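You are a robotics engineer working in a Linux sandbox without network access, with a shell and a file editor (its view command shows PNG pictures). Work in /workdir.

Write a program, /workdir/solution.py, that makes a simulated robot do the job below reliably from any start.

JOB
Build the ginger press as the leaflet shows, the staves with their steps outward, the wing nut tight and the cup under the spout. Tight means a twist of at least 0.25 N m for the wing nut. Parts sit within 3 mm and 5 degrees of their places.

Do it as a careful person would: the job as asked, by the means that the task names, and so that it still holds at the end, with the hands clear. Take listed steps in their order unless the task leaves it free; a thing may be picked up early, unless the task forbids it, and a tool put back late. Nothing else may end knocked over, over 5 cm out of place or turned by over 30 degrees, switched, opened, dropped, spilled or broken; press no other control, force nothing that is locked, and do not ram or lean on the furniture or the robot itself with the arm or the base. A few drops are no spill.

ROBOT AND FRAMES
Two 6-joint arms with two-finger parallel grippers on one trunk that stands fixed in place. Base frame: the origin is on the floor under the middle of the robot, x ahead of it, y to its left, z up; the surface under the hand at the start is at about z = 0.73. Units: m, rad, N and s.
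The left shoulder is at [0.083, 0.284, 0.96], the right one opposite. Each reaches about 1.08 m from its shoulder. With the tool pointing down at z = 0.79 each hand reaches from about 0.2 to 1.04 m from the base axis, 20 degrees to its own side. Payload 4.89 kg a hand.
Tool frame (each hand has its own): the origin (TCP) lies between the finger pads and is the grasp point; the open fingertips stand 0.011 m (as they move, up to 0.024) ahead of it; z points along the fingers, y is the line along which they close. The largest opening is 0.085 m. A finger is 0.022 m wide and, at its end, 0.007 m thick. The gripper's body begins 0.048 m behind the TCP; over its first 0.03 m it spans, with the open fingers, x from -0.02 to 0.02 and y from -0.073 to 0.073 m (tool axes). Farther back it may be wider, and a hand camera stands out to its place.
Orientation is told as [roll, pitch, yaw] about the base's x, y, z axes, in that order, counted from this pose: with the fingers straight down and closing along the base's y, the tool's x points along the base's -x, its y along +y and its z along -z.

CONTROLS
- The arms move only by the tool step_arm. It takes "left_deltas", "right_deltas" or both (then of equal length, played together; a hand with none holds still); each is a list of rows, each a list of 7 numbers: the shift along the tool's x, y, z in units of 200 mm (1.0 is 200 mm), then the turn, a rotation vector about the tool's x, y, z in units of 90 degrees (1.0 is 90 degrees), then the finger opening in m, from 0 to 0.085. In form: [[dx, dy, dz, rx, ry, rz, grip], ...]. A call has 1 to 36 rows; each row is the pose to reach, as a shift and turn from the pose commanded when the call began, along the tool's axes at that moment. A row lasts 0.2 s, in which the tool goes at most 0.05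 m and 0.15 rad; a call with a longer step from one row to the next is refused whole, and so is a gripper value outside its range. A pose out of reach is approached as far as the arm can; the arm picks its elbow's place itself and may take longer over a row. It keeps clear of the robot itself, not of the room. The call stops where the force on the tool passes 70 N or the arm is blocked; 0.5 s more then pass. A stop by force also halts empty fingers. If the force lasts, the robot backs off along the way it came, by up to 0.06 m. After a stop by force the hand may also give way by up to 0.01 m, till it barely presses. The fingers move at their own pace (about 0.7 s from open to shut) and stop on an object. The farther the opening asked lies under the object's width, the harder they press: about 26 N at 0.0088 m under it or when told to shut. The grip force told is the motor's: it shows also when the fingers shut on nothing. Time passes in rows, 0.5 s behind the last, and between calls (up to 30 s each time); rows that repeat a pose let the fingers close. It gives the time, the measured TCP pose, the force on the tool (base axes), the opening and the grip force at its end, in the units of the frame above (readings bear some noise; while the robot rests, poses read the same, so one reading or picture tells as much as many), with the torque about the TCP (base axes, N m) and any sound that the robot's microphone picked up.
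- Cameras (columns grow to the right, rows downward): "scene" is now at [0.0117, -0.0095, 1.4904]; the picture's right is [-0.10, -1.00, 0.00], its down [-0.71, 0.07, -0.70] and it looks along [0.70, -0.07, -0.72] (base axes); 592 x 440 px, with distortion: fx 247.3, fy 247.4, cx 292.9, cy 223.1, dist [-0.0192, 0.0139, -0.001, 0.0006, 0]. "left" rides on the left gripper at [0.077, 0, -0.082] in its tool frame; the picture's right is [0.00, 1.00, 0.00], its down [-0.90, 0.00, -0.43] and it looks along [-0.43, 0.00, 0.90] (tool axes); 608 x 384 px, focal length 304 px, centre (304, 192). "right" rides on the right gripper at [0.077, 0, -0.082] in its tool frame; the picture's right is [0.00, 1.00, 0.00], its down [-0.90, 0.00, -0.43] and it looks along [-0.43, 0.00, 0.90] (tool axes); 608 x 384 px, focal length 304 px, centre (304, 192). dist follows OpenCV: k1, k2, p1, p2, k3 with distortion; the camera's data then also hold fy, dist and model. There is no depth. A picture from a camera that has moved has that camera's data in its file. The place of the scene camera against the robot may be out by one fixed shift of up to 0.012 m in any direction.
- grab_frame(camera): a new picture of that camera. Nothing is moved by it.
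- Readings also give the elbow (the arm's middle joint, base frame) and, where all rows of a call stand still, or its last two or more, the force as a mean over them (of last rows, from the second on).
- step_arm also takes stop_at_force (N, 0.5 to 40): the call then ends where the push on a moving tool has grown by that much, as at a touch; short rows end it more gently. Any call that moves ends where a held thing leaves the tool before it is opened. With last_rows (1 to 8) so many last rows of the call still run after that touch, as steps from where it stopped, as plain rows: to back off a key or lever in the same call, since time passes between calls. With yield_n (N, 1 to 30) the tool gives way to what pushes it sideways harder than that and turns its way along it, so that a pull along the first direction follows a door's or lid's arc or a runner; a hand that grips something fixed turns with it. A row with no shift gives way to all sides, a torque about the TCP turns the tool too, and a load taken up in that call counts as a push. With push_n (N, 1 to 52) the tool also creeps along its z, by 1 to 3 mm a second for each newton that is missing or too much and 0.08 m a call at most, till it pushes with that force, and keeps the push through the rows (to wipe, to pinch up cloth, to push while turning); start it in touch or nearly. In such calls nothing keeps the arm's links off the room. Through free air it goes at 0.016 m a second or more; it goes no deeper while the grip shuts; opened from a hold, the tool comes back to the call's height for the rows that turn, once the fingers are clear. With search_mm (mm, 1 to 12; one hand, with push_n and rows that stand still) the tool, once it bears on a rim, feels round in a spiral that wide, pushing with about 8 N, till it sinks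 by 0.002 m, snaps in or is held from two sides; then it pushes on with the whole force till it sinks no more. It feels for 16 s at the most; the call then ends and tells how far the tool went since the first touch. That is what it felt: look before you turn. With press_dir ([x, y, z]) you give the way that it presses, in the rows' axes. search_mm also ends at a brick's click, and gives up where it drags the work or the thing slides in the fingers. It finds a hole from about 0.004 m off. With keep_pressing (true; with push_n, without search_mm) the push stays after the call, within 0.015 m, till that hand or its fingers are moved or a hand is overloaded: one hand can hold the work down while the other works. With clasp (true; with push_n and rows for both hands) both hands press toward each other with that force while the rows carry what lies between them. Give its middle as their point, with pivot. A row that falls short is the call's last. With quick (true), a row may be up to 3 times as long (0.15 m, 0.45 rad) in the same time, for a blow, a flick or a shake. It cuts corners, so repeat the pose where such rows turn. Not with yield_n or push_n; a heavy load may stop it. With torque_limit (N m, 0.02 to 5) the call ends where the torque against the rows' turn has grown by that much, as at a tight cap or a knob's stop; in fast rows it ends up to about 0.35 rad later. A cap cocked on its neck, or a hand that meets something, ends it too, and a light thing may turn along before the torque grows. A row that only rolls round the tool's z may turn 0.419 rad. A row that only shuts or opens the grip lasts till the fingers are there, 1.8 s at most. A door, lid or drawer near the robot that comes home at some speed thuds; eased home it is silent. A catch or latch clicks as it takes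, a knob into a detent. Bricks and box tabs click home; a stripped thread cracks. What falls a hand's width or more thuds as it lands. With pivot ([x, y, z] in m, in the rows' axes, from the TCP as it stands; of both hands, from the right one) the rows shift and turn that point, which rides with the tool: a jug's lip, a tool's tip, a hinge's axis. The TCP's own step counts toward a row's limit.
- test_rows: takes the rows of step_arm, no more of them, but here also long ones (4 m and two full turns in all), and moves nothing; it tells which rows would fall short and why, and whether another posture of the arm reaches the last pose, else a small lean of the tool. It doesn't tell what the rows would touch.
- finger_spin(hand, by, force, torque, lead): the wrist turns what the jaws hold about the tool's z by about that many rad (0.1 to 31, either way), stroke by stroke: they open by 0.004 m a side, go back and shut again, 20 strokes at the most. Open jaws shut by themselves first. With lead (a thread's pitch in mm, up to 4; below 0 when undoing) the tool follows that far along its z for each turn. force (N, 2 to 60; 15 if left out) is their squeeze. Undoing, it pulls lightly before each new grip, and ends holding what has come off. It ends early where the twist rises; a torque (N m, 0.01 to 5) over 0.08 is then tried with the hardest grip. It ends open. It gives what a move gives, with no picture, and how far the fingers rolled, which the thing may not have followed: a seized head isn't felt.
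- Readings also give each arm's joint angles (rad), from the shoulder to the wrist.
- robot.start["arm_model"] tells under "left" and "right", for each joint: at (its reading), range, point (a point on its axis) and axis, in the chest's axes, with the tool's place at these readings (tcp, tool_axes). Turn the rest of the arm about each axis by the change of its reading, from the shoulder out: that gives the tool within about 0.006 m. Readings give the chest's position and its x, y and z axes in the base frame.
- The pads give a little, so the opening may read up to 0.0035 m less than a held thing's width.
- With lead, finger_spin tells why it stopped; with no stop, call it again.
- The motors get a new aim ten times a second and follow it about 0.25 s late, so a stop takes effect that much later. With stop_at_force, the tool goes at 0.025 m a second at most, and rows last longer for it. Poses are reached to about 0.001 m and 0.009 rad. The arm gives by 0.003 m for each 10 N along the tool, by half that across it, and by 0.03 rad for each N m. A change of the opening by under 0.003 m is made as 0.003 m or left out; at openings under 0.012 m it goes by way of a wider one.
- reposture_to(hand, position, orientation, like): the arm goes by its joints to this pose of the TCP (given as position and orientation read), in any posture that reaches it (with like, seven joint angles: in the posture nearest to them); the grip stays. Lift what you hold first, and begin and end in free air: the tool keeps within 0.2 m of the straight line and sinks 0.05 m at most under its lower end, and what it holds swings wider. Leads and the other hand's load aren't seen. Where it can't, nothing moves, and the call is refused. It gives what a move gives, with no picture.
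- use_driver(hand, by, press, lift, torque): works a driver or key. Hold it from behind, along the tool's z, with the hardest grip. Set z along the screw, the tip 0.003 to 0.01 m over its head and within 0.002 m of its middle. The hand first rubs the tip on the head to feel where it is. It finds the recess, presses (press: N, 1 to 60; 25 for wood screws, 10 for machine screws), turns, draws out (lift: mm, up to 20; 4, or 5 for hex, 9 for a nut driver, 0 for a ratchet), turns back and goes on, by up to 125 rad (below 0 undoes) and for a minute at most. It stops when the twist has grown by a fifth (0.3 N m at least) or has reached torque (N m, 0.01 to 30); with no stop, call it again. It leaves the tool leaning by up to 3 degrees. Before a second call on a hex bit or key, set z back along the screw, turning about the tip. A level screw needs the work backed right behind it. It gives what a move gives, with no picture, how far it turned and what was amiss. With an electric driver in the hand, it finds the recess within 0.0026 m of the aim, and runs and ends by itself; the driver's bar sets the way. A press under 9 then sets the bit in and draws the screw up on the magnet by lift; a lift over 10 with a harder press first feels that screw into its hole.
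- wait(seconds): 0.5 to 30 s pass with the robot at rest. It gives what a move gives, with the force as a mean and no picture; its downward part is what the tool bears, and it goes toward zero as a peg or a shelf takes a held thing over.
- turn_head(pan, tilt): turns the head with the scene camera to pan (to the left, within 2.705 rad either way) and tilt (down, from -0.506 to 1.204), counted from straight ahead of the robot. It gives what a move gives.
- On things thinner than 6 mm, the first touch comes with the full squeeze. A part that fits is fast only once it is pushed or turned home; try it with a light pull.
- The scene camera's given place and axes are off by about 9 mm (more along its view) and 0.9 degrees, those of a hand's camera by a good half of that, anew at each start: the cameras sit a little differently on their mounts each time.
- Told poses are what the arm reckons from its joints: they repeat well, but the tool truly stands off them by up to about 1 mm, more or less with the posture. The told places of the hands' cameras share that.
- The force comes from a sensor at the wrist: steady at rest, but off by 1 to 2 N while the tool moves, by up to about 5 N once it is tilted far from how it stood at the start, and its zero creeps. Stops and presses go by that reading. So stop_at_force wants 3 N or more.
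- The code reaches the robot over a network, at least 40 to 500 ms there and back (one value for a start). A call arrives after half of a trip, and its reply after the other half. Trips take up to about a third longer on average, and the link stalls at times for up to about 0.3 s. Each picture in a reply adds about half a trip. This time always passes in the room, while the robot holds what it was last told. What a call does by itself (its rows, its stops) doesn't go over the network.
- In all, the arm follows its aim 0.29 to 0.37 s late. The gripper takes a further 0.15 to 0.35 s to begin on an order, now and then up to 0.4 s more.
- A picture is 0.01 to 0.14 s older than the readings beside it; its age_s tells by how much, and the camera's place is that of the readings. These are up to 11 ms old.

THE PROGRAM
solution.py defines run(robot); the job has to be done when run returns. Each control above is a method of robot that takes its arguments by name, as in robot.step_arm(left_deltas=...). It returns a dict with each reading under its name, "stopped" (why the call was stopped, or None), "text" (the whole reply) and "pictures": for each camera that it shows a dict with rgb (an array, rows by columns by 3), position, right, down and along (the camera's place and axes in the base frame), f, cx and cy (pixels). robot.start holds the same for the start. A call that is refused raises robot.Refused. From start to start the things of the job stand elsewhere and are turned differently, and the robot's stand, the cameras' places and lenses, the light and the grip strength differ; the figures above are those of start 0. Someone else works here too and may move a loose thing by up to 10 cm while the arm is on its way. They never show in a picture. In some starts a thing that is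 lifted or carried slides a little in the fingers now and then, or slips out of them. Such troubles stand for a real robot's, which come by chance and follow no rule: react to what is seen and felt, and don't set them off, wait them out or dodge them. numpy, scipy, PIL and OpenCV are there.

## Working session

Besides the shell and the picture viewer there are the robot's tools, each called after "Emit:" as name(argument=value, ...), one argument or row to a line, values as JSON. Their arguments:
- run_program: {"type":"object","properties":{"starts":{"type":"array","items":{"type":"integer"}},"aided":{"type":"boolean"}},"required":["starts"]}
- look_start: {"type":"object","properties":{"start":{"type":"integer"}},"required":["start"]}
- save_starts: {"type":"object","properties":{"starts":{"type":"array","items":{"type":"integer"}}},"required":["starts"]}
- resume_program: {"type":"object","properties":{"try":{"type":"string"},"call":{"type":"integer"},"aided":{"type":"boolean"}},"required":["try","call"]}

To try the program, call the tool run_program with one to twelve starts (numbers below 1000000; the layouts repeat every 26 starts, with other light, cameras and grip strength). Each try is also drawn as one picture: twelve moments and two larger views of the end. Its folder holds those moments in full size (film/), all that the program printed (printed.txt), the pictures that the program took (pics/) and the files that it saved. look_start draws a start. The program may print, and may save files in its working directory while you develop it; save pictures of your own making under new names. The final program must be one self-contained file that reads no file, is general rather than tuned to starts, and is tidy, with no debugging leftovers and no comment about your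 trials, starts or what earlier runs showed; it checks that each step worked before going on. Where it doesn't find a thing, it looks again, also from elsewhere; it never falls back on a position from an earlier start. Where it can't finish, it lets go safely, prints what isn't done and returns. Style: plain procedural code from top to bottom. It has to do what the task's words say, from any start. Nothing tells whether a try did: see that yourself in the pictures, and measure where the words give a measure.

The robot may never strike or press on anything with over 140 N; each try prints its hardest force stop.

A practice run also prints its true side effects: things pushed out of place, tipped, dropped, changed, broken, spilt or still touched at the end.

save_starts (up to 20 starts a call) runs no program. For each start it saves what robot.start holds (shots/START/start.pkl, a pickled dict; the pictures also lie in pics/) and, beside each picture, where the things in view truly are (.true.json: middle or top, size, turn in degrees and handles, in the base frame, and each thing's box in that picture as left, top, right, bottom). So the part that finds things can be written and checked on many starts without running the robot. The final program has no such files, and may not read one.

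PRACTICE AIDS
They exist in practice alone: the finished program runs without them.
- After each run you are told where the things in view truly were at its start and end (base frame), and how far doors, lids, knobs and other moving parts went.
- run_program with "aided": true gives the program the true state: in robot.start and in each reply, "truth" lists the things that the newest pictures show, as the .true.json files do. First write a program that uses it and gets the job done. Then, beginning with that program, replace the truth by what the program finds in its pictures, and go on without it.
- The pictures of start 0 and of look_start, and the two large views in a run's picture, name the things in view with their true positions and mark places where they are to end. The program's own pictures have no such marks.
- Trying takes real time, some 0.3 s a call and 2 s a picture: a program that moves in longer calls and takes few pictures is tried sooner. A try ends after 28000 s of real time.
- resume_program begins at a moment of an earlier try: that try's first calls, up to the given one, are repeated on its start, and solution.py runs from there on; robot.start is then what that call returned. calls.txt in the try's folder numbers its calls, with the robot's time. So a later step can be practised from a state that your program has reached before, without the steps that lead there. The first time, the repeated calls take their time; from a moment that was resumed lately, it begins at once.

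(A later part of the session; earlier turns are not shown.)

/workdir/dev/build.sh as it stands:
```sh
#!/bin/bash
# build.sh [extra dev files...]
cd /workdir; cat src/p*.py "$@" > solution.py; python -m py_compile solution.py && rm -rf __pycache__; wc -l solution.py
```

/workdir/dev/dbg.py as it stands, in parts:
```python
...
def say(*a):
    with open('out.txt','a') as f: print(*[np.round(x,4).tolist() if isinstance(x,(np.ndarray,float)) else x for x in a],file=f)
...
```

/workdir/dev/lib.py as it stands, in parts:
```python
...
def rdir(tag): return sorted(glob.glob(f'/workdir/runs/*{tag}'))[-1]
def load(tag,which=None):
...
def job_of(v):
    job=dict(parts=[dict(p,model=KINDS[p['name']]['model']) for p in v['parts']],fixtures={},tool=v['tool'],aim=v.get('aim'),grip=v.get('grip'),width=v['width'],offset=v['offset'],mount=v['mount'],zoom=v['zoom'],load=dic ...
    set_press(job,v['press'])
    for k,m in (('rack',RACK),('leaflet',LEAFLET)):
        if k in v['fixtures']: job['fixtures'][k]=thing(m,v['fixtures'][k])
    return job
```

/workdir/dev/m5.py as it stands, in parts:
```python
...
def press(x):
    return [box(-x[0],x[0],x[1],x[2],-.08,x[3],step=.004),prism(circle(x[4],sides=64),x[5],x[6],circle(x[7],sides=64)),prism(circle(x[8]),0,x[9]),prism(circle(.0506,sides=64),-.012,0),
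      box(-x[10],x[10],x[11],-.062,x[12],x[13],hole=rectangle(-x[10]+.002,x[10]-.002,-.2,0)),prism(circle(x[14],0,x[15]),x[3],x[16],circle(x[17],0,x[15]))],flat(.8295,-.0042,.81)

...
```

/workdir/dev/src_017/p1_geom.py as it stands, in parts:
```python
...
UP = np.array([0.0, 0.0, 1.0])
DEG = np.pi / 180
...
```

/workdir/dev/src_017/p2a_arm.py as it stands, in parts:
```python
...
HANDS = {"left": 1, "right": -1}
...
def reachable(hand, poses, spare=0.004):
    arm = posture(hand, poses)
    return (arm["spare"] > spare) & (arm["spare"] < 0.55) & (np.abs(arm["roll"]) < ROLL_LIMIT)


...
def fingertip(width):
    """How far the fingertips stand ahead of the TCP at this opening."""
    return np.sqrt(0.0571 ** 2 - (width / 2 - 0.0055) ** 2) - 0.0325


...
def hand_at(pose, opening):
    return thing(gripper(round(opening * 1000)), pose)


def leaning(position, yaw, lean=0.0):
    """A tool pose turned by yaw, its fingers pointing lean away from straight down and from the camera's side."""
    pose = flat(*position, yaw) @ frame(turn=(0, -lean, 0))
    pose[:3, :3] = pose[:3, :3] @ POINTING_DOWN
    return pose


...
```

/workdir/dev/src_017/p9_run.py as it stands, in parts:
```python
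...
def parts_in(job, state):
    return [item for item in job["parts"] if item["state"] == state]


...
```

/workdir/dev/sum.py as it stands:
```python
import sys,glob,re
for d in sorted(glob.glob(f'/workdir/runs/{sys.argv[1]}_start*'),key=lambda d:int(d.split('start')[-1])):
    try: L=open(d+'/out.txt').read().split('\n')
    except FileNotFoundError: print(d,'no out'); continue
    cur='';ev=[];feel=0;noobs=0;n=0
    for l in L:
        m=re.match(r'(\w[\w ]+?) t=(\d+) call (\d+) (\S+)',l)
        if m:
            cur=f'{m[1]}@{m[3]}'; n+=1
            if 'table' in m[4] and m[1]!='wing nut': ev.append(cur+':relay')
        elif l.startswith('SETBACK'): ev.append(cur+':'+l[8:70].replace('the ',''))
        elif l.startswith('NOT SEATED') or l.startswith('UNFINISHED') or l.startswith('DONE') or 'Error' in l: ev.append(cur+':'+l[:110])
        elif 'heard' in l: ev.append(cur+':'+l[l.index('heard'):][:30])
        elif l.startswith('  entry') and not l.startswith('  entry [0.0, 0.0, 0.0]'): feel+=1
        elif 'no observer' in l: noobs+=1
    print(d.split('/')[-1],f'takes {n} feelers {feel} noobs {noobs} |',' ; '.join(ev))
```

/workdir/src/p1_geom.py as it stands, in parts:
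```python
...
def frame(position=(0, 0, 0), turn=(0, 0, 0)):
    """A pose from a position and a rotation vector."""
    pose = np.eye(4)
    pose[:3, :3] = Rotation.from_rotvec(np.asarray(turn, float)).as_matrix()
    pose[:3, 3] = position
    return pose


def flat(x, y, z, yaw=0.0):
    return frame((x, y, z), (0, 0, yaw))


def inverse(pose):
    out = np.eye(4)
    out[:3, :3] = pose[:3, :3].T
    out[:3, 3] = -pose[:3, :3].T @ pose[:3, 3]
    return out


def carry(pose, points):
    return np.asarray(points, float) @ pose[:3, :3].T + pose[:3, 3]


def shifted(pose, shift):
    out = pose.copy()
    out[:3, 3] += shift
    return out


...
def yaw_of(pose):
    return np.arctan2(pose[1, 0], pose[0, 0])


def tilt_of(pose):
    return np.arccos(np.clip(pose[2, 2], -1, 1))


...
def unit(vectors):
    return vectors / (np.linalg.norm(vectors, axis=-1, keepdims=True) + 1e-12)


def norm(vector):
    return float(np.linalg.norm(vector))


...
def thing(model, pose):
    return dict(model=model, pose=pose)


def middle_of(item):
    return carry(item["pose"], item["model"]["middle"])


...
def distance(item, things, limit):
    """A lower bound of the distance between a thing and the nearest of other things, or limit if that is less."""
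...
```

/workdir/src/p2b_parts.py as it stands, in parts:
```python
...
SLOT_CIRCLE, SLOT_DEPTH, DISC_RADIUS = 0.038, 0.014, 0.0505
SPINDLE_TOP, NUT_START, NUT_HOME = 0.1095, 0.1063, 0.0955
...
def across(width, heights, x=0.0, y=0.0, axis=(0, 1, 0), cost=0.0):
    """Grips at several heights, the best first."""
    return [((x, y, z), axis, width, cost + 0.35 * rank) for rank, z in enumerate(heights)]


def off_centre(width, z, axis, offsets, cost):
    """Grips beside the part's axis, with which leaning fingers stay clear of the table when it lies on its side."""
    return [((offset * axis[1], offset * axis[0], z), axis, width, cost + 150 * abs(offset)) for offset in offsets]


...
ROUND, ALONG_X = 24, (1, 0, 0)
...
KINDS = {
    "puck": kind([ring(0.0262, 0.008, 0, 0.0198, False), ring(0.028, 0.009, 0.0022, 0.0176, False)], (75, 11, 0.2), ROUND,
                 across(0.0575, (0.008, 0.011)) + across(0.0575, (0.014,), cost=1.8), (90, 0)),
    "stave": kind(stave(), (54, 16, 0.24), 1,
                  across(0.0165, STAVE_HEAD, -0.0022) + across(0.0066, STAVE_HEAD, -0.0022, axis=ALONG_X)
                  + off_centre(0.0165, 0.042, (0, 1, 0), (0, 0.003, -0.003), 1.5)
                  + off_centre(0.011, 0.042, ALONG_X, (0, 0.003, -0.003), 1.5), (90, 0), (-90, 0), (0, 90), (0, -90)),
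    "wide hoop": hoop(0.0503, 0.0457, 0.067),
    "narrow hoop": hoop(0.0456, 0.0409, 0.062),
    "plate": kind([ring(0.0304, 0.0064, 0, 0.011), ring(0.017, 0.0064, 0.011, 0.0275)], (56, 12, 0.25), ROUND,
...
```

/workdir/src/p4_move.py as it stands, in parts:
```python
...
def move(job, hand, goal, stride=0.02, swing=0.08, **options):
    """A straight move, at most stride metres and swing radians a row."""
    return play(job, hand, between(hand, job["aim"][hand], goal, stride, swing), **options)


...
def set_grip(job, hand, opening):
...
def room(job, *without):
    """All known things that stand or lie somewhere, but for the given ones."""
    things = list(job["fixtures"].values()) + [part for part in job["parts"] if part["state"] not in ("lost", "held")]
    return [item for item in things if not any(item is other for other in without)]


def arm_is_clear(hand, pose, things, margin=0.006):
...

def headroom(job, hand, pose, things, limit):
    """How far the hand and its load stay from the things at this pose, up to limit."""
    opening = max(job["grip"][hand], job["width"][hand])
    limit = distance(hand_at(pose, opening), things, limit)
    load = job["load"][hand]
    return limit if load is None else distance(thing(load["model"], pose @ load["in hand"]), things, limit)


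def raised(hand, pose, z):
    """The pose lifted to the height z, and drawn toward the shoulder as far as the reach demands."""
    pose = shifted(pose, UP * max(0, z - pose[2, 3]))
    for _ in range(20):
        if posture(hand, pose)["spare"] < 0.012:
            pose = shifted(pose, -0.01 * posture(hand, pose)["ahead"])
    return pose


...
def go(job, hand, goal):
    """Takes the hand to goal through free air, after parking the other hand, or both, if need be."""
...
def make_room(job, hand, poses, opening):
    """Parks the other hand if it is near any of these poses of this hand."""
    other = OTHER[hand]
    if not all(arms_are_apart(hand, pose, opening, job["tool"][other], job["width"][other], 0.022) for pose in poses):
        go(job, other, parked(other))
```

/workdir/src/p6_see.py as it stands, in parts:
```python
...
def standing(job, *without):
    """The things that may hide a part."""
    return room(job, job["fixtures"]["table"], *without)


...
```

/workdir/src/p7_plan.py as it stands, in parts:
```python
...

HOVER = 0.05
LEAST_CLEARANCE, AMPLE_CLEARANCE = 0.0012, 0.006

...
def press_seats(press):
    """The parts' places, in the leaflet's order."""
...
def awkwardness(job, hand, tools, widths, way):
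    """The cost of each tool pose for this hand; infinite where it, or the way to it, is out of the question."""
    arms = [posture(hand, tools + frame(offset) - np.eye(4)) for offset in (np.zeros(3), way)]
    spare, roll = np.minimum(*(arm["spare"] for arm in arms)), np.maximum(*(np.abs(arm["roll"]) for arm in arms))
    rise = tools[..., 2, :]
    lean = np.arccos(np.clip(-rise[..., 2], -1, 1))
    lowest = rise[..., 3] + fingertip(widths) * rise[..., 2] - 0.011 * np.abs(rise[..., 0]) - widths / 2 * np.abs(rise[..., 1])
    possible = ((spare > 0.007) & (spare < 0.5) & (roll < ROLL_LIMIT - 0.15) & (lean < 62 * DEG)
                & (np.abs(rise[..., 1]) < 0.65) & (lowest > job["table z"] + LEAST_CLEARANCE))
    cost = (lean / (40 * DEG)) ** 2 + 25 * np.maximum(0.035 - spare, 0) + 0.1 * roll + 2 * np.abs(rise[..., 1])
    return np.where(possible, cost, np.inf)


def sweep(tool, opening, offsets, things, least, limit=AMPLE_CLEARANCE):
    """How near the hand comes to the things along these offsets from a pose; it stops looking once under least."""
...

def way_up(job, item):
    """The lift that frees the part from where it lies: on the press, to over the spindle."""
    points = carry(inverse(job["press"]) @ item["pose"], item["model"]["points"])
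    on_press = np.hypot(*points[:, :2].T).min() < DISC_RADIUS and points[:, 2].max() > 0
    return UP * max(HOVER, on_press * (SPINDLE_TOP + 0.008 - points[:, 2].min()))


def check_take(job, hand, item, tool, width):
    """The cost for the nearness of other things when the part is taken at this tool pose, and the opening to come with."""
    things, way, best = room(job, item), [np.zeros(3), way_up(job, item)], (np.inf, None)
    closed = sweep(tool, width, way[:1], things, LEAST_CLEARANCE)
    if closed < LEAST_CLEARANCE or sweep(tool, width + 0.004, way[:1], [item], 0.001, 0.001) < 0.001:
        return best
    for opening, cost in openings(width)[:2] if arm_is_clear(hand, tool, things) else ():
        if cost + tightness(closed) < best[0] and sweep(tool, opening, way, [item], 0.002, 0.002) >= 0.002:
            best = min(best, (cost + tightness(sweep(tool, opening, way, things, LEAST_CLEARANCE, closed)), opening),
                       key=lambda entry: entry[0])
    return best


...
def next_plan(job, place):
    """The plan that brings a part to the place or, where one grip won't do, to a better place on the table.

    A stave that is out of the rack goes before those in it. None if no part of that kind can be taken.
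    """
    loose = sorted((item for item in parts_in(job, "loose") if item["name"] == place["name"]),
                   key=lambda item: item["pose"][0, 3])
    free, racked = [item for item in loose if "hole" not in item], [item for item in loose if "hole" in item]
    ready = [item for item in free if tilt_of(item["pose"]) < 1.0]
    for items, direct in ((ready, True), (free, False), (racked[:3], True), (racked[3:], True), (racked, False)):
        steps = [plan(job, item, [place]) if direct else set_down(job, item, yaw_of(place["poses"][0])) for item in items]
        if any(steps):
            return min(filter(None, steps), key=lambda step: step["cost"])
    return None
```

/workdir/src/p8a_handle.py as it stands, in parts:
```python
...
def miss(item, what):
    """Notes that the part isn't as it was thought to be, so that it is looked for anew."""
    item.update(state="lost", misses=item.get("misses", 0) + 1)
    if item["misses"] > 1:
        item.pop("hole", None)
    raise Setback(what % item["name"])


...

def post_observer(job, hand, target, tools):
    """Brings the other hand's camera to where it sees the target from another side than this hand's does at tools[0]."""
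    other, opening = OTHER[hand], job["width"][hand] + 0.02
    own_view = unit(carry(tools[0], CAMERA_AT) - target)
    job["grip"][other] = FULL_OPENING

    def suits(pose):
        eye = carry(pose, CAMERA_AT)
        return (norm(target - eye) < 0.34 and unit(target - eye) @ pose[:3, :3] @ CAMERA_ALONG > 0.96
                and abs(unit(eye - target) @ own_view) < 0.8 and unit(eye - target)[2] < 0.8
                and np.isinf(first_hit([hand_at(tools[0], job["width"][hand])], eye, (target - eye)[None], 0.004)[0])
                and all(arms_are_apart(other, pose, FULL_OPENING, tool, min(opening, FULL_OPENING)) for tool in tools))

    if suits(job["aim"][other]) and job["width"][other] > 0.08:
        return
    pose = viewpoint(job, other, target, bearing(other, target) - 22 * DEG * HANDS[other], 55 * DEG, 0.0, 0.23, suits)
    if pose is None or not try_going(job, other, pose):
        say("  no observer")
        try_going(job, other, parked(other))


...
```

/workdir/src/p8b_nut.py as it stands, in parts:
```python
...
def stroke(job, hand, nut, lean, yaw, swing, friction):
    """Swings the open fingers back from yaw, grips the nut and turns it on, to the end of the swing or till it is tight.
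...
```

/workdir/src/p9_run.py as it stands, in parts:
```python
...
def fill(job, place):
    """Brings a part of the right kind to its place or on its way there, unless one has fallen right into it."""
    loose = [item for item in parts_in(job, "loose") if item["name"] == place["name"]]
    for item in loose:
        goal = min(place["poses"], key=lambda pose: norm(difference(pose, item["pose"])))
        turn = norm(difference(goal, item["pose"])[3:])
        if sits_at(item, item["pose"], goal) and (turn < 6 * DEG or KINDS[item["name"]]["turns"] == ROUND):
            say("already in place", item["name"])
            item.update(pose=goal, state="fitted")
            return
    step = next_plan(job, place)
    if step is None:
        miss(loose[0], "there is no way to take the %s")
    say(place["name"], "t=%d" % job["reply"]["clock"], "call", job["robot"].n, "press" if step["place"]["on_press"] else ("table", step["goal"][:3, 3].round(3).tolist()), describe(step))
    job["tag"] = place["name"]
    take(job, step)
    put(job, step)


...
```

```bash
cd /workdir && sed -i 's/item.update(pose=goal, state="fitted")/item["state"] = "fitted"/' src/p9_run.py && nproc && cat >> dev/lib.py <<'E'
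def states(tag):
    S=[]
    with open(rdir(tag)+'/states.pkl','rb') as f:
        while True:
            try: S.append(pickle.load(f))
            except EOFError: return S
E
cat > dev/t19.py <<'E'
exec(open('/workdir/dev/lib.py').read())
tag=sys.argv[1]; names=sys.argv[2].split(','); N=int(sys.argv[3]); rng=np.random.default_rng(int(sys.argv[4]) if len(sys.argv)>4 else 1)
S=states(tag)
for name in names:
    ss=[s for s in S if s['place']==name]
    for ri,rest in enumerate(KINDS[name]['rests']):
        out=[]
        for k in range(N):
            s=ss[rng.integers(len(ss))]; job=job_of(s); job['bare spots']=s['bare']
            it=[p for p in job['parts'] if p['name']==name and p['state']=='loose'][0]; it.pop('hole',None)
            for p in job['parts']:
                if p is not it and p['name']==name and p['state']=='loose': p['name']='other'
            place=press_seats(job['press'])[len(parts_in(job,'fitted'))]
            while True:
                xy=np.array([rng.uniform(.62,job['press'][0,3]+.1),job['press'][1,3]+rng.uniform(-.3,.3)])
                it['pose']=flat(*xy,job['table z'],rng.uniform(0,6.28))@rest
                d=distance(it,standing(job,it),.1)
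                if d>.002: break
            t=time.time(); seq=''
            for n in range(6):
                st=next_plan(job,place)
                if st is None: seq+='X'; break
                if st['place']['on_press']: seq+='P'; break
                it['pose']=st['goal']; seq+='u' if tilt_of(st['goal'])<.1 else 's' if tilt_of(st['goal'])<2.5 else 'd'
            out.append(f'{seq}'+(f'({xy.round(2).tolist()},d={d*1000:.0f})' if 'P' not in seq else '')+f' {time.time()-t:.0f}s')
        print(tag,name,ri,' | '.join(out),flush=True)
E
export OMP_NUM_THREADS=1 OPENBLAS_NUM_THREADS=1; (timeout 550 python3 dev/t19.py 017_start3 stave 6 > /tmp/a1 2>&1 & timeout 550 python3 dev/t19.py 017_start14 "wing nut,cup,puck" 5 > /tmp/a2 2>&1 & timeout 550 python3 dev/t19.py 017_start3 "plate,block,washer,wide hoop" 4 > /tmp/a3 2>&1 ; wait); cat /tmp/a1 /tmp/a2 /tmp/a3
```

```text
2
017_start3 stave 0 P 4s | P 3s | uP 3s | X([0.97, 0.01],d=7) 20s | P 3s | P 2s
017_start3 stave 1 X([0.71, 0.2],d=12) 23s | X([0.91, 0.11],d=21) 19s | suP 6s | uP 2s | suP 13s | uP 3s
017_start3 stave 2 X([0.94, 0.09],d=15) 10s | suP 5s | uP 2s | uP 1s | uP 2s | uP 2s
017_start3 stave 3 suP 2s | uP 2s | suP 3s | uP 3s | uP 2s | suP 6s
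017_start3 stave 4 uP 1s | uP 2s | suP 3s | uP 2s | suP 5s | X([0.69, 0.29],d=8) 4s
017_start14 wing nut 0 P 0s | P 0s | P 0s | P 0s | P 0s
017_start14 wing nut 1 uP 1s | uP 1s | uP 1s | uP 1s | uP 1s
017_start14 wing nut 2 suP 2s | suP 2s | suP 2s | ssuP 4s | suP 2s
017_start14 cup 0 P 5s | P 1s | P 1s | P 1s | P 1s
017_start14 cup 1 uP 1s | suP 5s | uP 1s | uP 1s | uP 3s
017_start14 cup 2 suP 2s | suP 4s | suP 2s | suP 2s | suP 2s
017_start14 puck 0 P 3s | P 4s | P 5s | P 5s | P 5s
017_start14 puck 1 uP 7s | suP 8s | uP 9s | uP 8s | uP 7s
017_start3 plate 0 P 14s | P 9s | P 11s | P 11s
017_start3 plate 1 ssssss([0.97, 0.13],d=29) 23s | ssssss([0.81, -0.23],d=31) 18s | ssssss([0.63, 0.01],d=100) 22s | ssssss([0.64, 0.08],d=93) 15s
017_start3 plate 2 ssssss([0.67, 0.19],d=25) 11s | ssssss([0.9, -0.19],d=17) 13s | ssssss([0.93, 0.22],d=49) 12s | ssssss([0.72, -0.3],d=5) 10s
017_start3 block 0 P 0s | P 2s | P 0s | P 2s
017_start3 block 1 suP 3s | ssuP 2s | uP 1s | uP 2s
017_start3 block 2 suP 2s | uP 2s | uP 2s | uP 2s
017_start3 washer 0 P 2s | P 1s | P 2s | X([0.97, -0.06],d=3) 12s
017_start3 washer 1 uP 3s | suP 3s | uP 2s | uP 3s
017_start3 wide hoop 0 P 2s | P 1s | uP 7s | P 2s
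```

```bash
cd /workdir && python3 dev/sum.py 017 | cut -c1-700; cat > dev/t20.py <<'E'
exec(open('/workdir/dev/lib.py').read())
for tag in sys.argv[1:]:
    seen=set()
    with open(rdir(tag)+'/views.pkl','rb') as f:
        while True:
            try: v=pickle.load(f)
            except EOFError: break
            for k,p in enumerate(v['parts']):
                if p['state']=='lost' and p['pose'] is not None and 'in hand' in p:
                    key=(k,tuple(p['pose'][:3,3].round(3)))
                    if key not in seen:
                        seen.add(key); print(tag,'v',v['n'],p['name'],'at',key[1],'press',v['press'][:2,3].round(3),'rack',v['fixtures']['rack'][:2,3].round(3))
E
python3 dev/t20.py 017_start0 017_start6 017_start20 017_start3 | sed 's/np.float64//g'
```

```text
017_start0 takes 17 feelers 2 noobs 0 | puck@66:heard: thud ; puck@66:puck slipped out of left hand ; stave@179:stave has shifted ; stave@181:stave has shifted ; stave@183:stave has shifted ; stave@185:stave has shifted ; stave@253:heard: thud ; stave@253:stave slipped out of left hand ; stave@263:heard: thud ; stave@263:stave slipped out of left hand ; stave@293:UNFINISHED no way to take the stave
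017_start1 takes 21 feelers 0 noobs 0 | stave@226:no free way for right hand ; stave@226:no free way for right hand ; stave@226:no free way for right hand ; stave@226:no free way for right hand ; stave@226:no free way for right hand ; stave@226:no free way for right hand ; stave@226:no free way for right hand ; stave@226:no free way for right hand ; stave@226:no free way for right hand ; stave@226:no free way for right hand ; stave@226:no free way for right hand ; stave@226:no free way for right hand ; stave@226:no free way for right hand ; stave@226:UNFINISHED too many tries
017_start2 takes 3 feelers 0 noobs 0 | stave@94:no free way for left hand ; stave@94:no free way for left hand ; stave@94:no free way for left hand ; stave@94:no free way for left hand ; stave@94:no free way for left hand ; stave@94:no free way for left hand ; stave@94:no free way for left hand ; stave@94:no free way for left hand ; stave@94:no free way for left hand ; stave@94:no free way for left hand ; stave@94:no free way for left hand ; stave@94:no free way for left hand ; stave@94:no free way for left hand ; stave@94:UNFINISHED too many tries
017_start3 takes 34 feelers 4 noobs 1 | stave@85:stave has shifted ; stave@87:stave has shifted ; stave@89:stave has shifted ; stave@91:stave has shifted ; stave@115:stave has shifted ; stave@186:fingers didn't close on stave as they should ; stave@195:fingers didn't close on stave as they should ; stave@203:stave has shifted ; stave@204:stave has shifted ; stave@206:stave has shifted ; stave@260:stave has shifted ; stave@262:stave has shifted ; stave@333:stave doesn't keep still in hand ; block@476:block isn't where it was ; wing nut@521:wing nut slipped out of right hand ; cup@800:DONE 1754.9
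017_start6 takes 6 feelers 0 noobs 0 | stave@88:stave has shifted ; stave@141:heard: thud ; stave@141:stave slipped out of right hand ; stave@141:UNFINISHED not found: stave
017_start7 takes 14 feelers 10 noobs 0 | stave@130:stave doesn't go into its place ; stave@130:stave sticks on its way down ; stave@130:stave sticks on its way down ; stave@130:stave sticks on its way down ; stave@130:stave sticks on its way down ; stave@259:stave has shifted ; stave@390:stave has slid too far in hand ; stave@390:stave wasn't made out in hand ; stave@390:stave wasn't made out in hand ; stave@390:stave wasn't made out in hand ; stave@390:stave wasn't made out in hand ; stave@390:stave wasn't made out in hand ; stave@390:stave wasn't made out in hand ; stave@390:stave wasn't made out in hand ; stave@390:stave wasn't made out in hand ; stave@390:stave wasn't made out in hand ; 
017_start14 takes 23 feelers 2 noobs 1 | stave@270:relay ; narrow hoop@372:relay ; cup@844:DONE 1960.9
017_start20 takes 42 feelers 0 noobs 1 | stave@219:stave has shifted ; stave@222:stave has shifted ; stave@224:stave has shifted ; stave@226:fingers didn't close on stave as they should ; stave@236:fingers didn't close on stave as they should ; stave@246:stave has shifted ; stave@270:stave has shifted ; stave@272:stave has shifted ; stave@321:relay ; stave@321:stave has shifted ; stave@323:relay ; stave@323:stave has shifted ; stave@325:relay ; wide hoop@393:relay ; wide hoop@410:NOT SEATED ; wing nut@545:wing nut slipped out of right hand ; wing nut@571:wing nut slipped out of left hand ; wing nut@582:wing nut slipped out of left hand ; wing nut@716:UNFINISHED too many tries
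017_start0 v 27 puck at ((0.749), (0.013), (0.945)) press [0.831 0.045] rack [0.663 0.225]
017_start0 v 68 stave at ((0.728), (0.149), (0.884)) press [0.831 0.045] rack [0.663 0.225]
017_start0 v 70 stave at ((0.77), (0.102), (0.884)) press [0.831 0.045] rack [0.663 0.225]
017_start6 v 45 stave at ((0.75), (0.066), (0.974)) press [ 0.881 -0.055] rack [0.705 0.136]
017_start20 v 143 wing nut at ((0.982), (-0.352), (0.791)) press [ 0.93  -0.004] rack [0.762 0.215]
017_start20 v 147 wing nut at ((0.739), (-0.02), (0.799)) press [ 0.93  -0.004] rack [0.762 0.215]
017_start20 v 149 wing nut at ((0.737), (-0.139), (0.801)) press [ 0.93  -0.004] rack [0.762 0.215]
017_start3 v 137 wing nut at ((0.809), (-0.317), (0.797)) press [ 0.879 -0.004] rack [0.773 0.283]
```

```bash
cd /workdir && python3 - <<'E'
def sub(p,old,new,n=1):
    s=open(p).read(); assert s.count(old)>=1,(p,old); open(p,'w').write(s.replace(old,new))
sub('src/p2b_parts.py','''                  + off_centre(0.011, 0.042, ALONG_X, (0, 0.003, -0.003), 1.5), (90, 0), (-90, 0), (0, 90), (0, -90)),''',
'''                  + off_centre(0.011, 0.042, ALONG_X, (0, 0.003, -0.003), 1.5)
                  + across(0.0165, (0.05, 0.034, 0.024, 0.01), cost=2.0) + across(0.011, (0.05, 0.034, 0.024, 0.01), axis=ALONG_X, cost=2.0)
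                  + across(0.078, (0.039,), -0.001, axis=(0, 0, 1), cost=3.0), (90, 0), (-90, 0), (0, 90), (0, -90)),''')
sub('src/p7_plan.py','(lean < 62 * DEG)','(lean < 71 * DEG)')
sub('src/p7_plan.py','+ 2 * np.abs(rise[..., 1])\n','+ 2 * np.abs(rise[..., 1])\n    cost += 3.0 * (lean > 62 * DEG)\n')
E
cat > dev/t21.py <<'E'
exec(open('/workdir/dev/lib.py').read())
rng=np.random.default_rng(int(sys.argv[1])); t0=time.time()
SS={t:[s for s in states(t) if s['place']=='stave'] for t in ('017_start3','017_start14','017_start20')}
while time.time()-t0<int(sys.argv[2]):
    tag=list(SS)[rng.integers(3)]; s=SS[tag][-1]; job=job_of(s); job['bare spots']=s['bare']; name='stave'
    it=[p for p in job['parts'] if p['name']==name and p['state']=='loose'][0]; it.pop('hole',None)
    place=press_seats(job['press'])[len(parts_in(job,'fitted'))]; ri=rng.choice([1,3,3,4,4]); rest=KINDS[name]['rests'][ri]
    while True:
        a=rng.uniform(0,1); xy=a*job['press'][:2,3]+(1-a)*job['fixtures']['rack']['pose'][:2,3]+rng.normal(0,.04,2)
        it['pose']=flat(*xy,job['table z'],rng.uniform(0,6.28))@rest
        d=distance(it,standing(job,it),.1)
        if d>0: break
    t=time.time(); seq=''; loc=(carry(inverse(job['press']),middle_of(it))[:2]*1000).round().tolist(),round(yaw_of(it['pose'])/DEG),round(distance(it,[job['fixtures']['press']],.2)*1000),round(distance(it,[job['fixtures']['rack']],.2)*1000)
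    for n in range(6):
        st=next_plan(job,place)
        if st is None: seq+='X'; break
        if st['place']['on_press']: seq+='P'; break
        it['pose']=st['goal']; seq+='u' if tilt_of(st['goal'])<.1 else 's' if tilt_of(st['goal'])<2.5 else 'd'
    print(seq,tag[-2:],ri,*loc,f'{time.time()-t:.0f}s',flush=True)
E
export OMP_NUM_THREADS=1 OPENBLAS_NUM_THREADS=1; (python3 dev/t21.py 1 240 > /tmp/a1 2>&1 & python3 dev/t21.py 2 240 > /tmp/a2 2>&1 ; wait); cat /tmp/a1 /tmp/a2 | sort
```

```text
X 14 3 [-93.0, 189.0] 85 69 2 15s
X 14 4 [-83.0, 83.0] 76 6 46 13s
X 20 3 [-105.0, 155.0] 86 38 7 14s
X 20 3 [20.0, 107.0] -157 8 78 9s
X 20 4 [-103.0, 19.0] 79 15 43 12s
X 20 4 [-86.0, 83.0] -119 7 28 13s
X t3 4 [-16.0, 242.0] 109 100 12 8s
X t3 4 [-84.0, 81.0] -137 4 53 11s
X t3 4 [4.0, 97.0] -179 13 72 5s
ssuP 14 3 [-55.0, 146.0] -79 28 30 7s
ssuP 20 3 [-82.0, 147.0] -40 29 2 6s
ssuP 20 3 [-89.0, 116.0] -70 5 8 6s
suP 14 3 [-19.0, 141.0] -136 24 76 5s
suP 14 3 [-48.0, 240.0] -14 123 6 4s
suP 14 3 [-52.0, 164.0] -38 42 20 4s
suP 14 3 [-59.0, 215.0] -26 87 3 4s
suP 14 3 [-84.0, 115.0] -103 12 35 6s
suP 14 3 [12.0, 154.0] -31 39 77 9s
suP 14 4 [-93.0, 110.0] 118 2 13 5s
suP 20 1 [-115.0, 76.0] 83 6 22 6s
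suP 20 1 [-83.0, 203.0] 46 70 1 3s
suP 20 3 [-119.0, 87.0] 0 10 12 3s
suP 20 3 [-89.0, 242.0] 87 122 17 14s
suP 20 3 [21.0, 119.0] -76 4 98 5s
suP 20 4 [-108.0, 117.0] -111 33 2 14s
suP 20 4 [-21.0, 116.0] 47 6 61 7s
suP 20 4 [-4.0, 104.0] 156 4 71 6s
suP 20 4 [-42.0, 165.0] 88 49 67 4s
suP 20 4 [-43.0, 137.0] 71 18 58 4s
suP 20 4 [-65.0, 124.0] 171 32 16 4s
suP 20 4 [-67.0, 118.0] -142 18 18 4s
suP 20 4 [-68.0, 163.0] 120 38 17 4s
suP 20 4 [-69.0, 119.0] -134 16 21 4s
suP 20 4 [-76.0, 130.0] 147 20 6 4s
suP 20 4 [-81.0, 93.0] 171 3 5 5s
suP 20 4 [-89.0, 127.0] 42 31 1 6s
suP 20 4 [-94.0, 118.0] -88 15 15 10s
suP t3 1 [-31.0, 169.0] 112 67 17 4s
suP t3 1 [-88.0, 116.0] 54 12 20 8s
suP t3 1 [39.0, 97.0] -70 6 102 16s
suP t3 3 [-102.0, 89.0] -89 23 42 7s
suP t3 3 [-40.0, 122.0] -19 21 29 5s
suP t3 3 [-59.0, 161.0] 25 62 10 12s
suP t3 3 [-77.0, 123.0] -58 9 15 4s
suP t3 3 [105.0, 119.0] -114 12 104 5s
suP t3 3 [29.0, 191.0] -41 62 20 4s
suP t3 4 [-20.0, 113.0] 57 1 44 5s
suP t3 4 [-20.0, 200.0] 108 69 0 8s
suP t3 4 [-55.0, 154.0] -2 68 13 7s
suP t3 4 [-77.0, 113.0] -174 27 54 5s
suP t3 4 [-99.0, 125.0] 155 21 18 5s
suP t3 4 [15.0, 118.0] 76 3 47 5s
uP 14 1 [-146.0, 121.0] 100 46 25 3s
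uP 14 1 [-29.0, 130.0] -95 43 48 3s
uP 14 1 [-82.0, 115.0] -12 16 38 3s
uP 14 1 [-99.0, 137.0] 173 28 17 3s
uP 14 3 [-69.0, 107.0] -134 10 49 3s
uP 14 3 [-72.0, 135.0] 63 20 41 3s
uP 14 3 [-76.0, 156.0] 104 41 12 2s
uP 14 3 [-78.0, 153.0] 85 35 23 3s
uP 14 3 [-86.0, 149.0] -128 38 20 3s
uP 14 3 [-90.0, 119.0] 43 27 31 2s
uP 14 3 [-92.0, 110.0] 157 10 24 3s
uP 14 3 [14.0, 136.0] 127 19 72 3s
uP 14 4 [-221.0, 338.0] 166 200 5 3s
uP 14 4 [-38.0, 240.0] -138 94 21 2s
uP 14 4 [-50.0, 166.0] -90 52 38 3s
uP 14 4 [-53.0, 126.0] -104 10 61 3s
uP 14 4 [-68.0, 137.0] -20 34 18 3s
uP 14 4 [-71.0, 122.0] 6 35 26 2s
uP 14 4 [-92.0, 105.0] -26 6 26 2s
uP 20 1 [-28.0, 120.0] -140 9 47 2s
uP 20 3 [-121.0, 7.0] 73 26 51 2s
uP 20 3 [-134.0, 56.0] -144 22 21 2s
uP 20 3 [-78.0, 87.0] 76 2 35 2s
uP 20 3 [-88.0, 118.0] 65 20 15 2s
uP 20 3 [-90.0, 86.0] -164 6 18 2s
uP 20 4 [-129.0, 66.0] 77 42 3 2s
uP 20 4 [-225.0, 86.0] 123 92 4 2s
uP 20 4 [-29.0, 180.0] 19 77 39 2s
uP 20 4 [-48.0, 179.0] -13 73 27 2s
uP 20 4 [-58.0, 152.0] -50 30 21 2s
uP 20 4 [-65.0, 161.0] -25 48 12 2s
uP 20 4 [2.0, 104.0] -14 11 84 2s
uP t3 1 [-117.0, 91.0] -54 25 47 3s
uP t3 1 [-137.0, 163.0] 98 80 1 2s
uP t3 1 [-32.0, 125.0] -83 40 51 3s
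uP t3 3 [-100.0, 114.0] 40 29 28 3s
uP t3 3 [-108.0, 111.0] -170 29 52 2s
uP t3 3 [-122.0, 147.0] 166 45 8 3s
uP t3 3 [-13.0, 269.0] 108 127 22 2s
uP t3 3 [-2.0, 132.0] 140 19 23 3s
uP t3 3 [-32.0, 305.0] -62 147 6 3s
uP t3 3 [-38.0, 150.0] -176 64 23 3s
uP t3 3 [-53.0, 148.0] -165 55 30 3s
uP t3 3 [-91.0, 111.0] -134 23 29 3s
uP t3 4 [-134.0, 95.0] 43 36 33 2s
uP t3 4 [-46.0, 144.0] -56 23 5 2s
uP t3 4 [-58.0, 111.0] 27 14 53 2s
uP t3 4 [-61.0, 143.0] -19 38 11 2s
uP t3 4 [-63.0, 134.0] -133 25 17 2s
uP t3 4 [-66.0, 140.0] -11 43 16 2s
```

```bash
cd /workdir && python3 - <<'E'
def sub(p,old,new,n=1):
    s=open(p).read(); assert s.count(old)>=1,(p,old); open(p,'w').write(s.replace(old,new))
def block(p,a,b,new):
    s=open(p).read(); i=s.index(a); j=s.index(b,i) if b else len(s); open(p,'w').write(s[:i]+new+s[j:])
p='src/p4_move.py'
block(p,'def headroom(','def raised(','''def headroom(job, hand, pose, things, limit):
    """How far the hand and its load stay from the things at this pose, up to limit."""
    load = job["load"][hand]
    limit = distance(hand_at(pose, job["width"][hand]), things, limit)
    if load is not None:
        return distance(thing(load["model"], pose @ load["in hand"]), things, limit)
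    if abs(job["grip"][hand] - job["width"][hand]) > 0.002:
        return distance(hand_at(pose, job["grip"][hand]), things, limit)
    return limit


''')
p='src/p7_plan.py'
block(p,'def way_up(','def check_take(','''def is_on_press(job, item):
    points = carry(inverse(job["press"]) @ item["pose"], item["model"]["points"])
    return bool(((np.hypot(*points[:, :2].T) < DISC_RADIUS) & (points[:, 2] > 0)).any())


def way_up(job, item):
    """The lift that frees the part from where it lies: on the press, to over the spindle."""
    lowest = carry(item["pose"], item["model"]["points"])[:, 2].min() - job["press"][2, 3]
    return UP * max(HOVER, is_on_press(job, item) * (SPINDLE_TOP + 0.008 - lowest))


''')
sub(p,'''    ready = [item''','''    if any(is_on_press(job, item) for item in free):
        racked = []
    ready = [item''')
sub(p,"A stave that is out of the rack goes before those in it. None if no part of that kind can be taken.","A stave that is out of the rack goes before those in it, and must do so if it lies on the press.")
open(p,'a').write('''

def roomy_pushes(job, item):
    """Level pushes along which the part would slide freely and stay on the table, those that win most room first."""
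    things, points = standing(job, item), carry(item["pose"], item["model"]["points"][::8])
    clutter = np.vstack([carry(other["pose"], other["model"]["points"][::3]) for other in things])
    clutter = clutter[clutter[:, 2] > job["table z"] + 0.004, :2]
    pushes, front = [], min(points[:, 0].min(), job["press"][0, 3] - 0.2) - 0.002
    for angle in np.arange(0, 360, 15) * DEG:
        for length in (0.015, 0.03, 0.045, 0.06, 0.075):
            push = length * np.array([np.cos(angle), np.sin(angle), 0])
            moved = thing(item["model"], shifted(item["pose"], push + 0.002 * UP))
            if points[:, 0].min() + push[0] < front or distance(moved, things, 0.0) < -0.001:
                break
            free = np.linalg.norm((points + push)[:, None, :2] - clutter, axis=2).min(1)
            pushes.append((np.minimum(free, 0.05).mean() - 0.1 * length + job["dice"].uniform(0, 0.003), push))
    return [push for _, push in sorted(pushes, key=lambda entry: -entry[0]) if norm(push) > 0.02]


def plan_shove(job, item):
    """A hand, the pose of its shut fingers behind the part and their push, to give the part room; None if there is none."""
    things, points = room(job, item), carry(item["pose"], item["model"]["points"])
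    for push in roomy_pushes(job, item)[:25]:
        ahead = unit(push)
        sideways = (points - middle_of(item)) @ np.cross(UP, ahead)
        for aside in (0, 0.6 * sideways.max(), 0.6 * sideways.min()):
            strip = points[np.abs(sideways - aside) < 0.012]
            tip = middle_of(item) + aside * np.cross(UP, ahead) + (((strip - middle_of(item)) @ ahead).min() - 0.016) * ahead
            for lean, turn in np.mgrid[0:61:15, 0:360:30].reshape(2, -1).T * DEG:
                tip[2] = strip[:, 2].min() + 0.0025 + 0.011 * np.sin(lean)
                tool = leaning(tip, np.arctan2(push[1], push[0]) + turn, lean) @ frame((0, 0, -fingertip(SHUT)))
                way = [way_up(job, item), np.zeros(3), push + 0.008 * ahead, push + way_up(job, item)]
                poses = np.array([shifted(tool, offset) for offset in way])
                for hand in HANDS:
                    if (reachable(hand, poses, 0.008).all() and sweep(tool, SHUT, way[1::-1], [item], 0.001, 0.001) >= 0.001
                            and sweep(tool, SHUT, way[1:] + way[:2], things, 0.002, 0.002) >= 0.002
                            and all(arm_is_clear(hand, pose, things) for pose in poses)):
                        return hand, poses
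    return None
''')
sub(p,"HOVER = 0.05\n","HOVER, SHUT = 0.05, 0.003\n")
sub(p,'A hand, the pose of its shut fingers behind the part and their push, to give the part room; None if there is none.','A hand and its poses to come down behind the part, push it into the open and go up; None if there is no way.')
p='src/p8a_handle.py'
sub(p,'''def post_observer(''','''def shove(job, item):
    """Pushes a part that lies too near to other things into the open, with the shut fingers."""
    found = plan_shove(job, item)
    say("  shove", found and (found[0], found[1][1][:3, 3].round(3).tolist(), (found[1][2] - found[1][1])[:2, 3].round(3).tolist()))
    if found is not None:
        hand, (above, behind, beyond, clear) = found
        make_room(job, hand, found[1], SHUT)
        set_grip(job, hand, SHUT)
        go(job, hand, above)
        job["way out"][hand] = [above]
        if not move(job, hand, behind, stride=0.004, stop_at_force=4):
            stopped = move(job, hand, beyond, stride=0.003, stop_at_force=6)
            job["way out"][hand] = [above, behind] if stopped else [clear]
            item["pose"] = shifted(item["pose"], job["tool"][hand][:3, 3] - behind[:3, 3])
    miss(item, "there was no room to take the %s")


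def post_observer(''')
p='src/p9_run.py'
sub(p,'''        miss(loose[0], "there is no way to take the %s")
''','''        shove(job, min(loose, key=lambda item: "hole" in item))
''')
s=open('dev/t21.py').read()
s=s.replace("if st is None: seq+='X'; break","""if st is None:
            f=plan_shove(job,it)
            if f is None: seq+='X'; break
            d=(f[1][2]-f[1][1])[:3,3]; seq+=f'>({d[0]*1000:.0f},{d[1]*1000:.0f})'; it['pose']=shifted(it['pose'],d-.008*unit(d)); continue""")
s=s.replace("if d>0: break","if 0<d<.012: break").replace("    print(seq,","    if 'X' in seq or '>' in seq or 'P' not in seq: print(seq,")
open('dev/t21.py','w').write(s)
E
export OMP_NUM_THREADS=1 OPENBLAS_NUM_THREADS=1; (python3 dev/t21.py 1 300 > /tmp/a1 2>&1 & python3 dev/t21.py 2 300 > /tmp/a2 2>&1 ; wait); cat /tmp/a1 /tmp/a2 | sort
```

```text
>(-26,46)suP 20 3 [22.0, 121.0] -123 8 107 14s
>(-33,19)uP 14 4 [-54.0, 109.0] -142 7 52 19s
>(-34,-59)>(-10,-37)ssuP 20 3 [-94.0, 19.0] 85 12 47 43s
>(-37,37)uP 20 3 [20.0, 107.0] -157 8 78 10s
>(-46,-26)uP 14 3 [-84.0, 84.0] -100 7 40 16s
>(-51,-14)uP 14 4 [-82.0, 52.0] -95 2 54 19s
>(0,-38)uP 14 4 [12.0, 154.0] -31 39 77 12s
>(0,-68)>(-34,-59)uP t3 1 [-85.0, -36.0] 15 4 169 42s
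>(0,-83)uP 14 3 [-83.0, 207.0] -123 75 3 24s
>(0,-83)uP t3 1 [-172.0, 228.0] 172 113 5 19s
>(18,66)uP t3 4 [-16.0, 242.0] 109 100 12 16s
>(59,34)suP 20 4 [-95.0, 130.0] 107 17 5 16s
>(66,18)suP t3 1 [84.0, 80.0] 168 0 102 8s
X 20 3 [-17.0, 84.0] -179 0 63 22s
X 20 3 [-83.0, -7.0] -96 1 70 27s
X t3 4 [-61.0, 171.0] 10 81 4 14s
```

```bash
cd /workdir
dev/build.sh dev/dbg.py && python3 -c "
import ast,sys;ast.parse(open('solution.py').read())" && python3 -m pyflakes solution.py 2>/dev/null | head
```

```text
2242 solution.py
```

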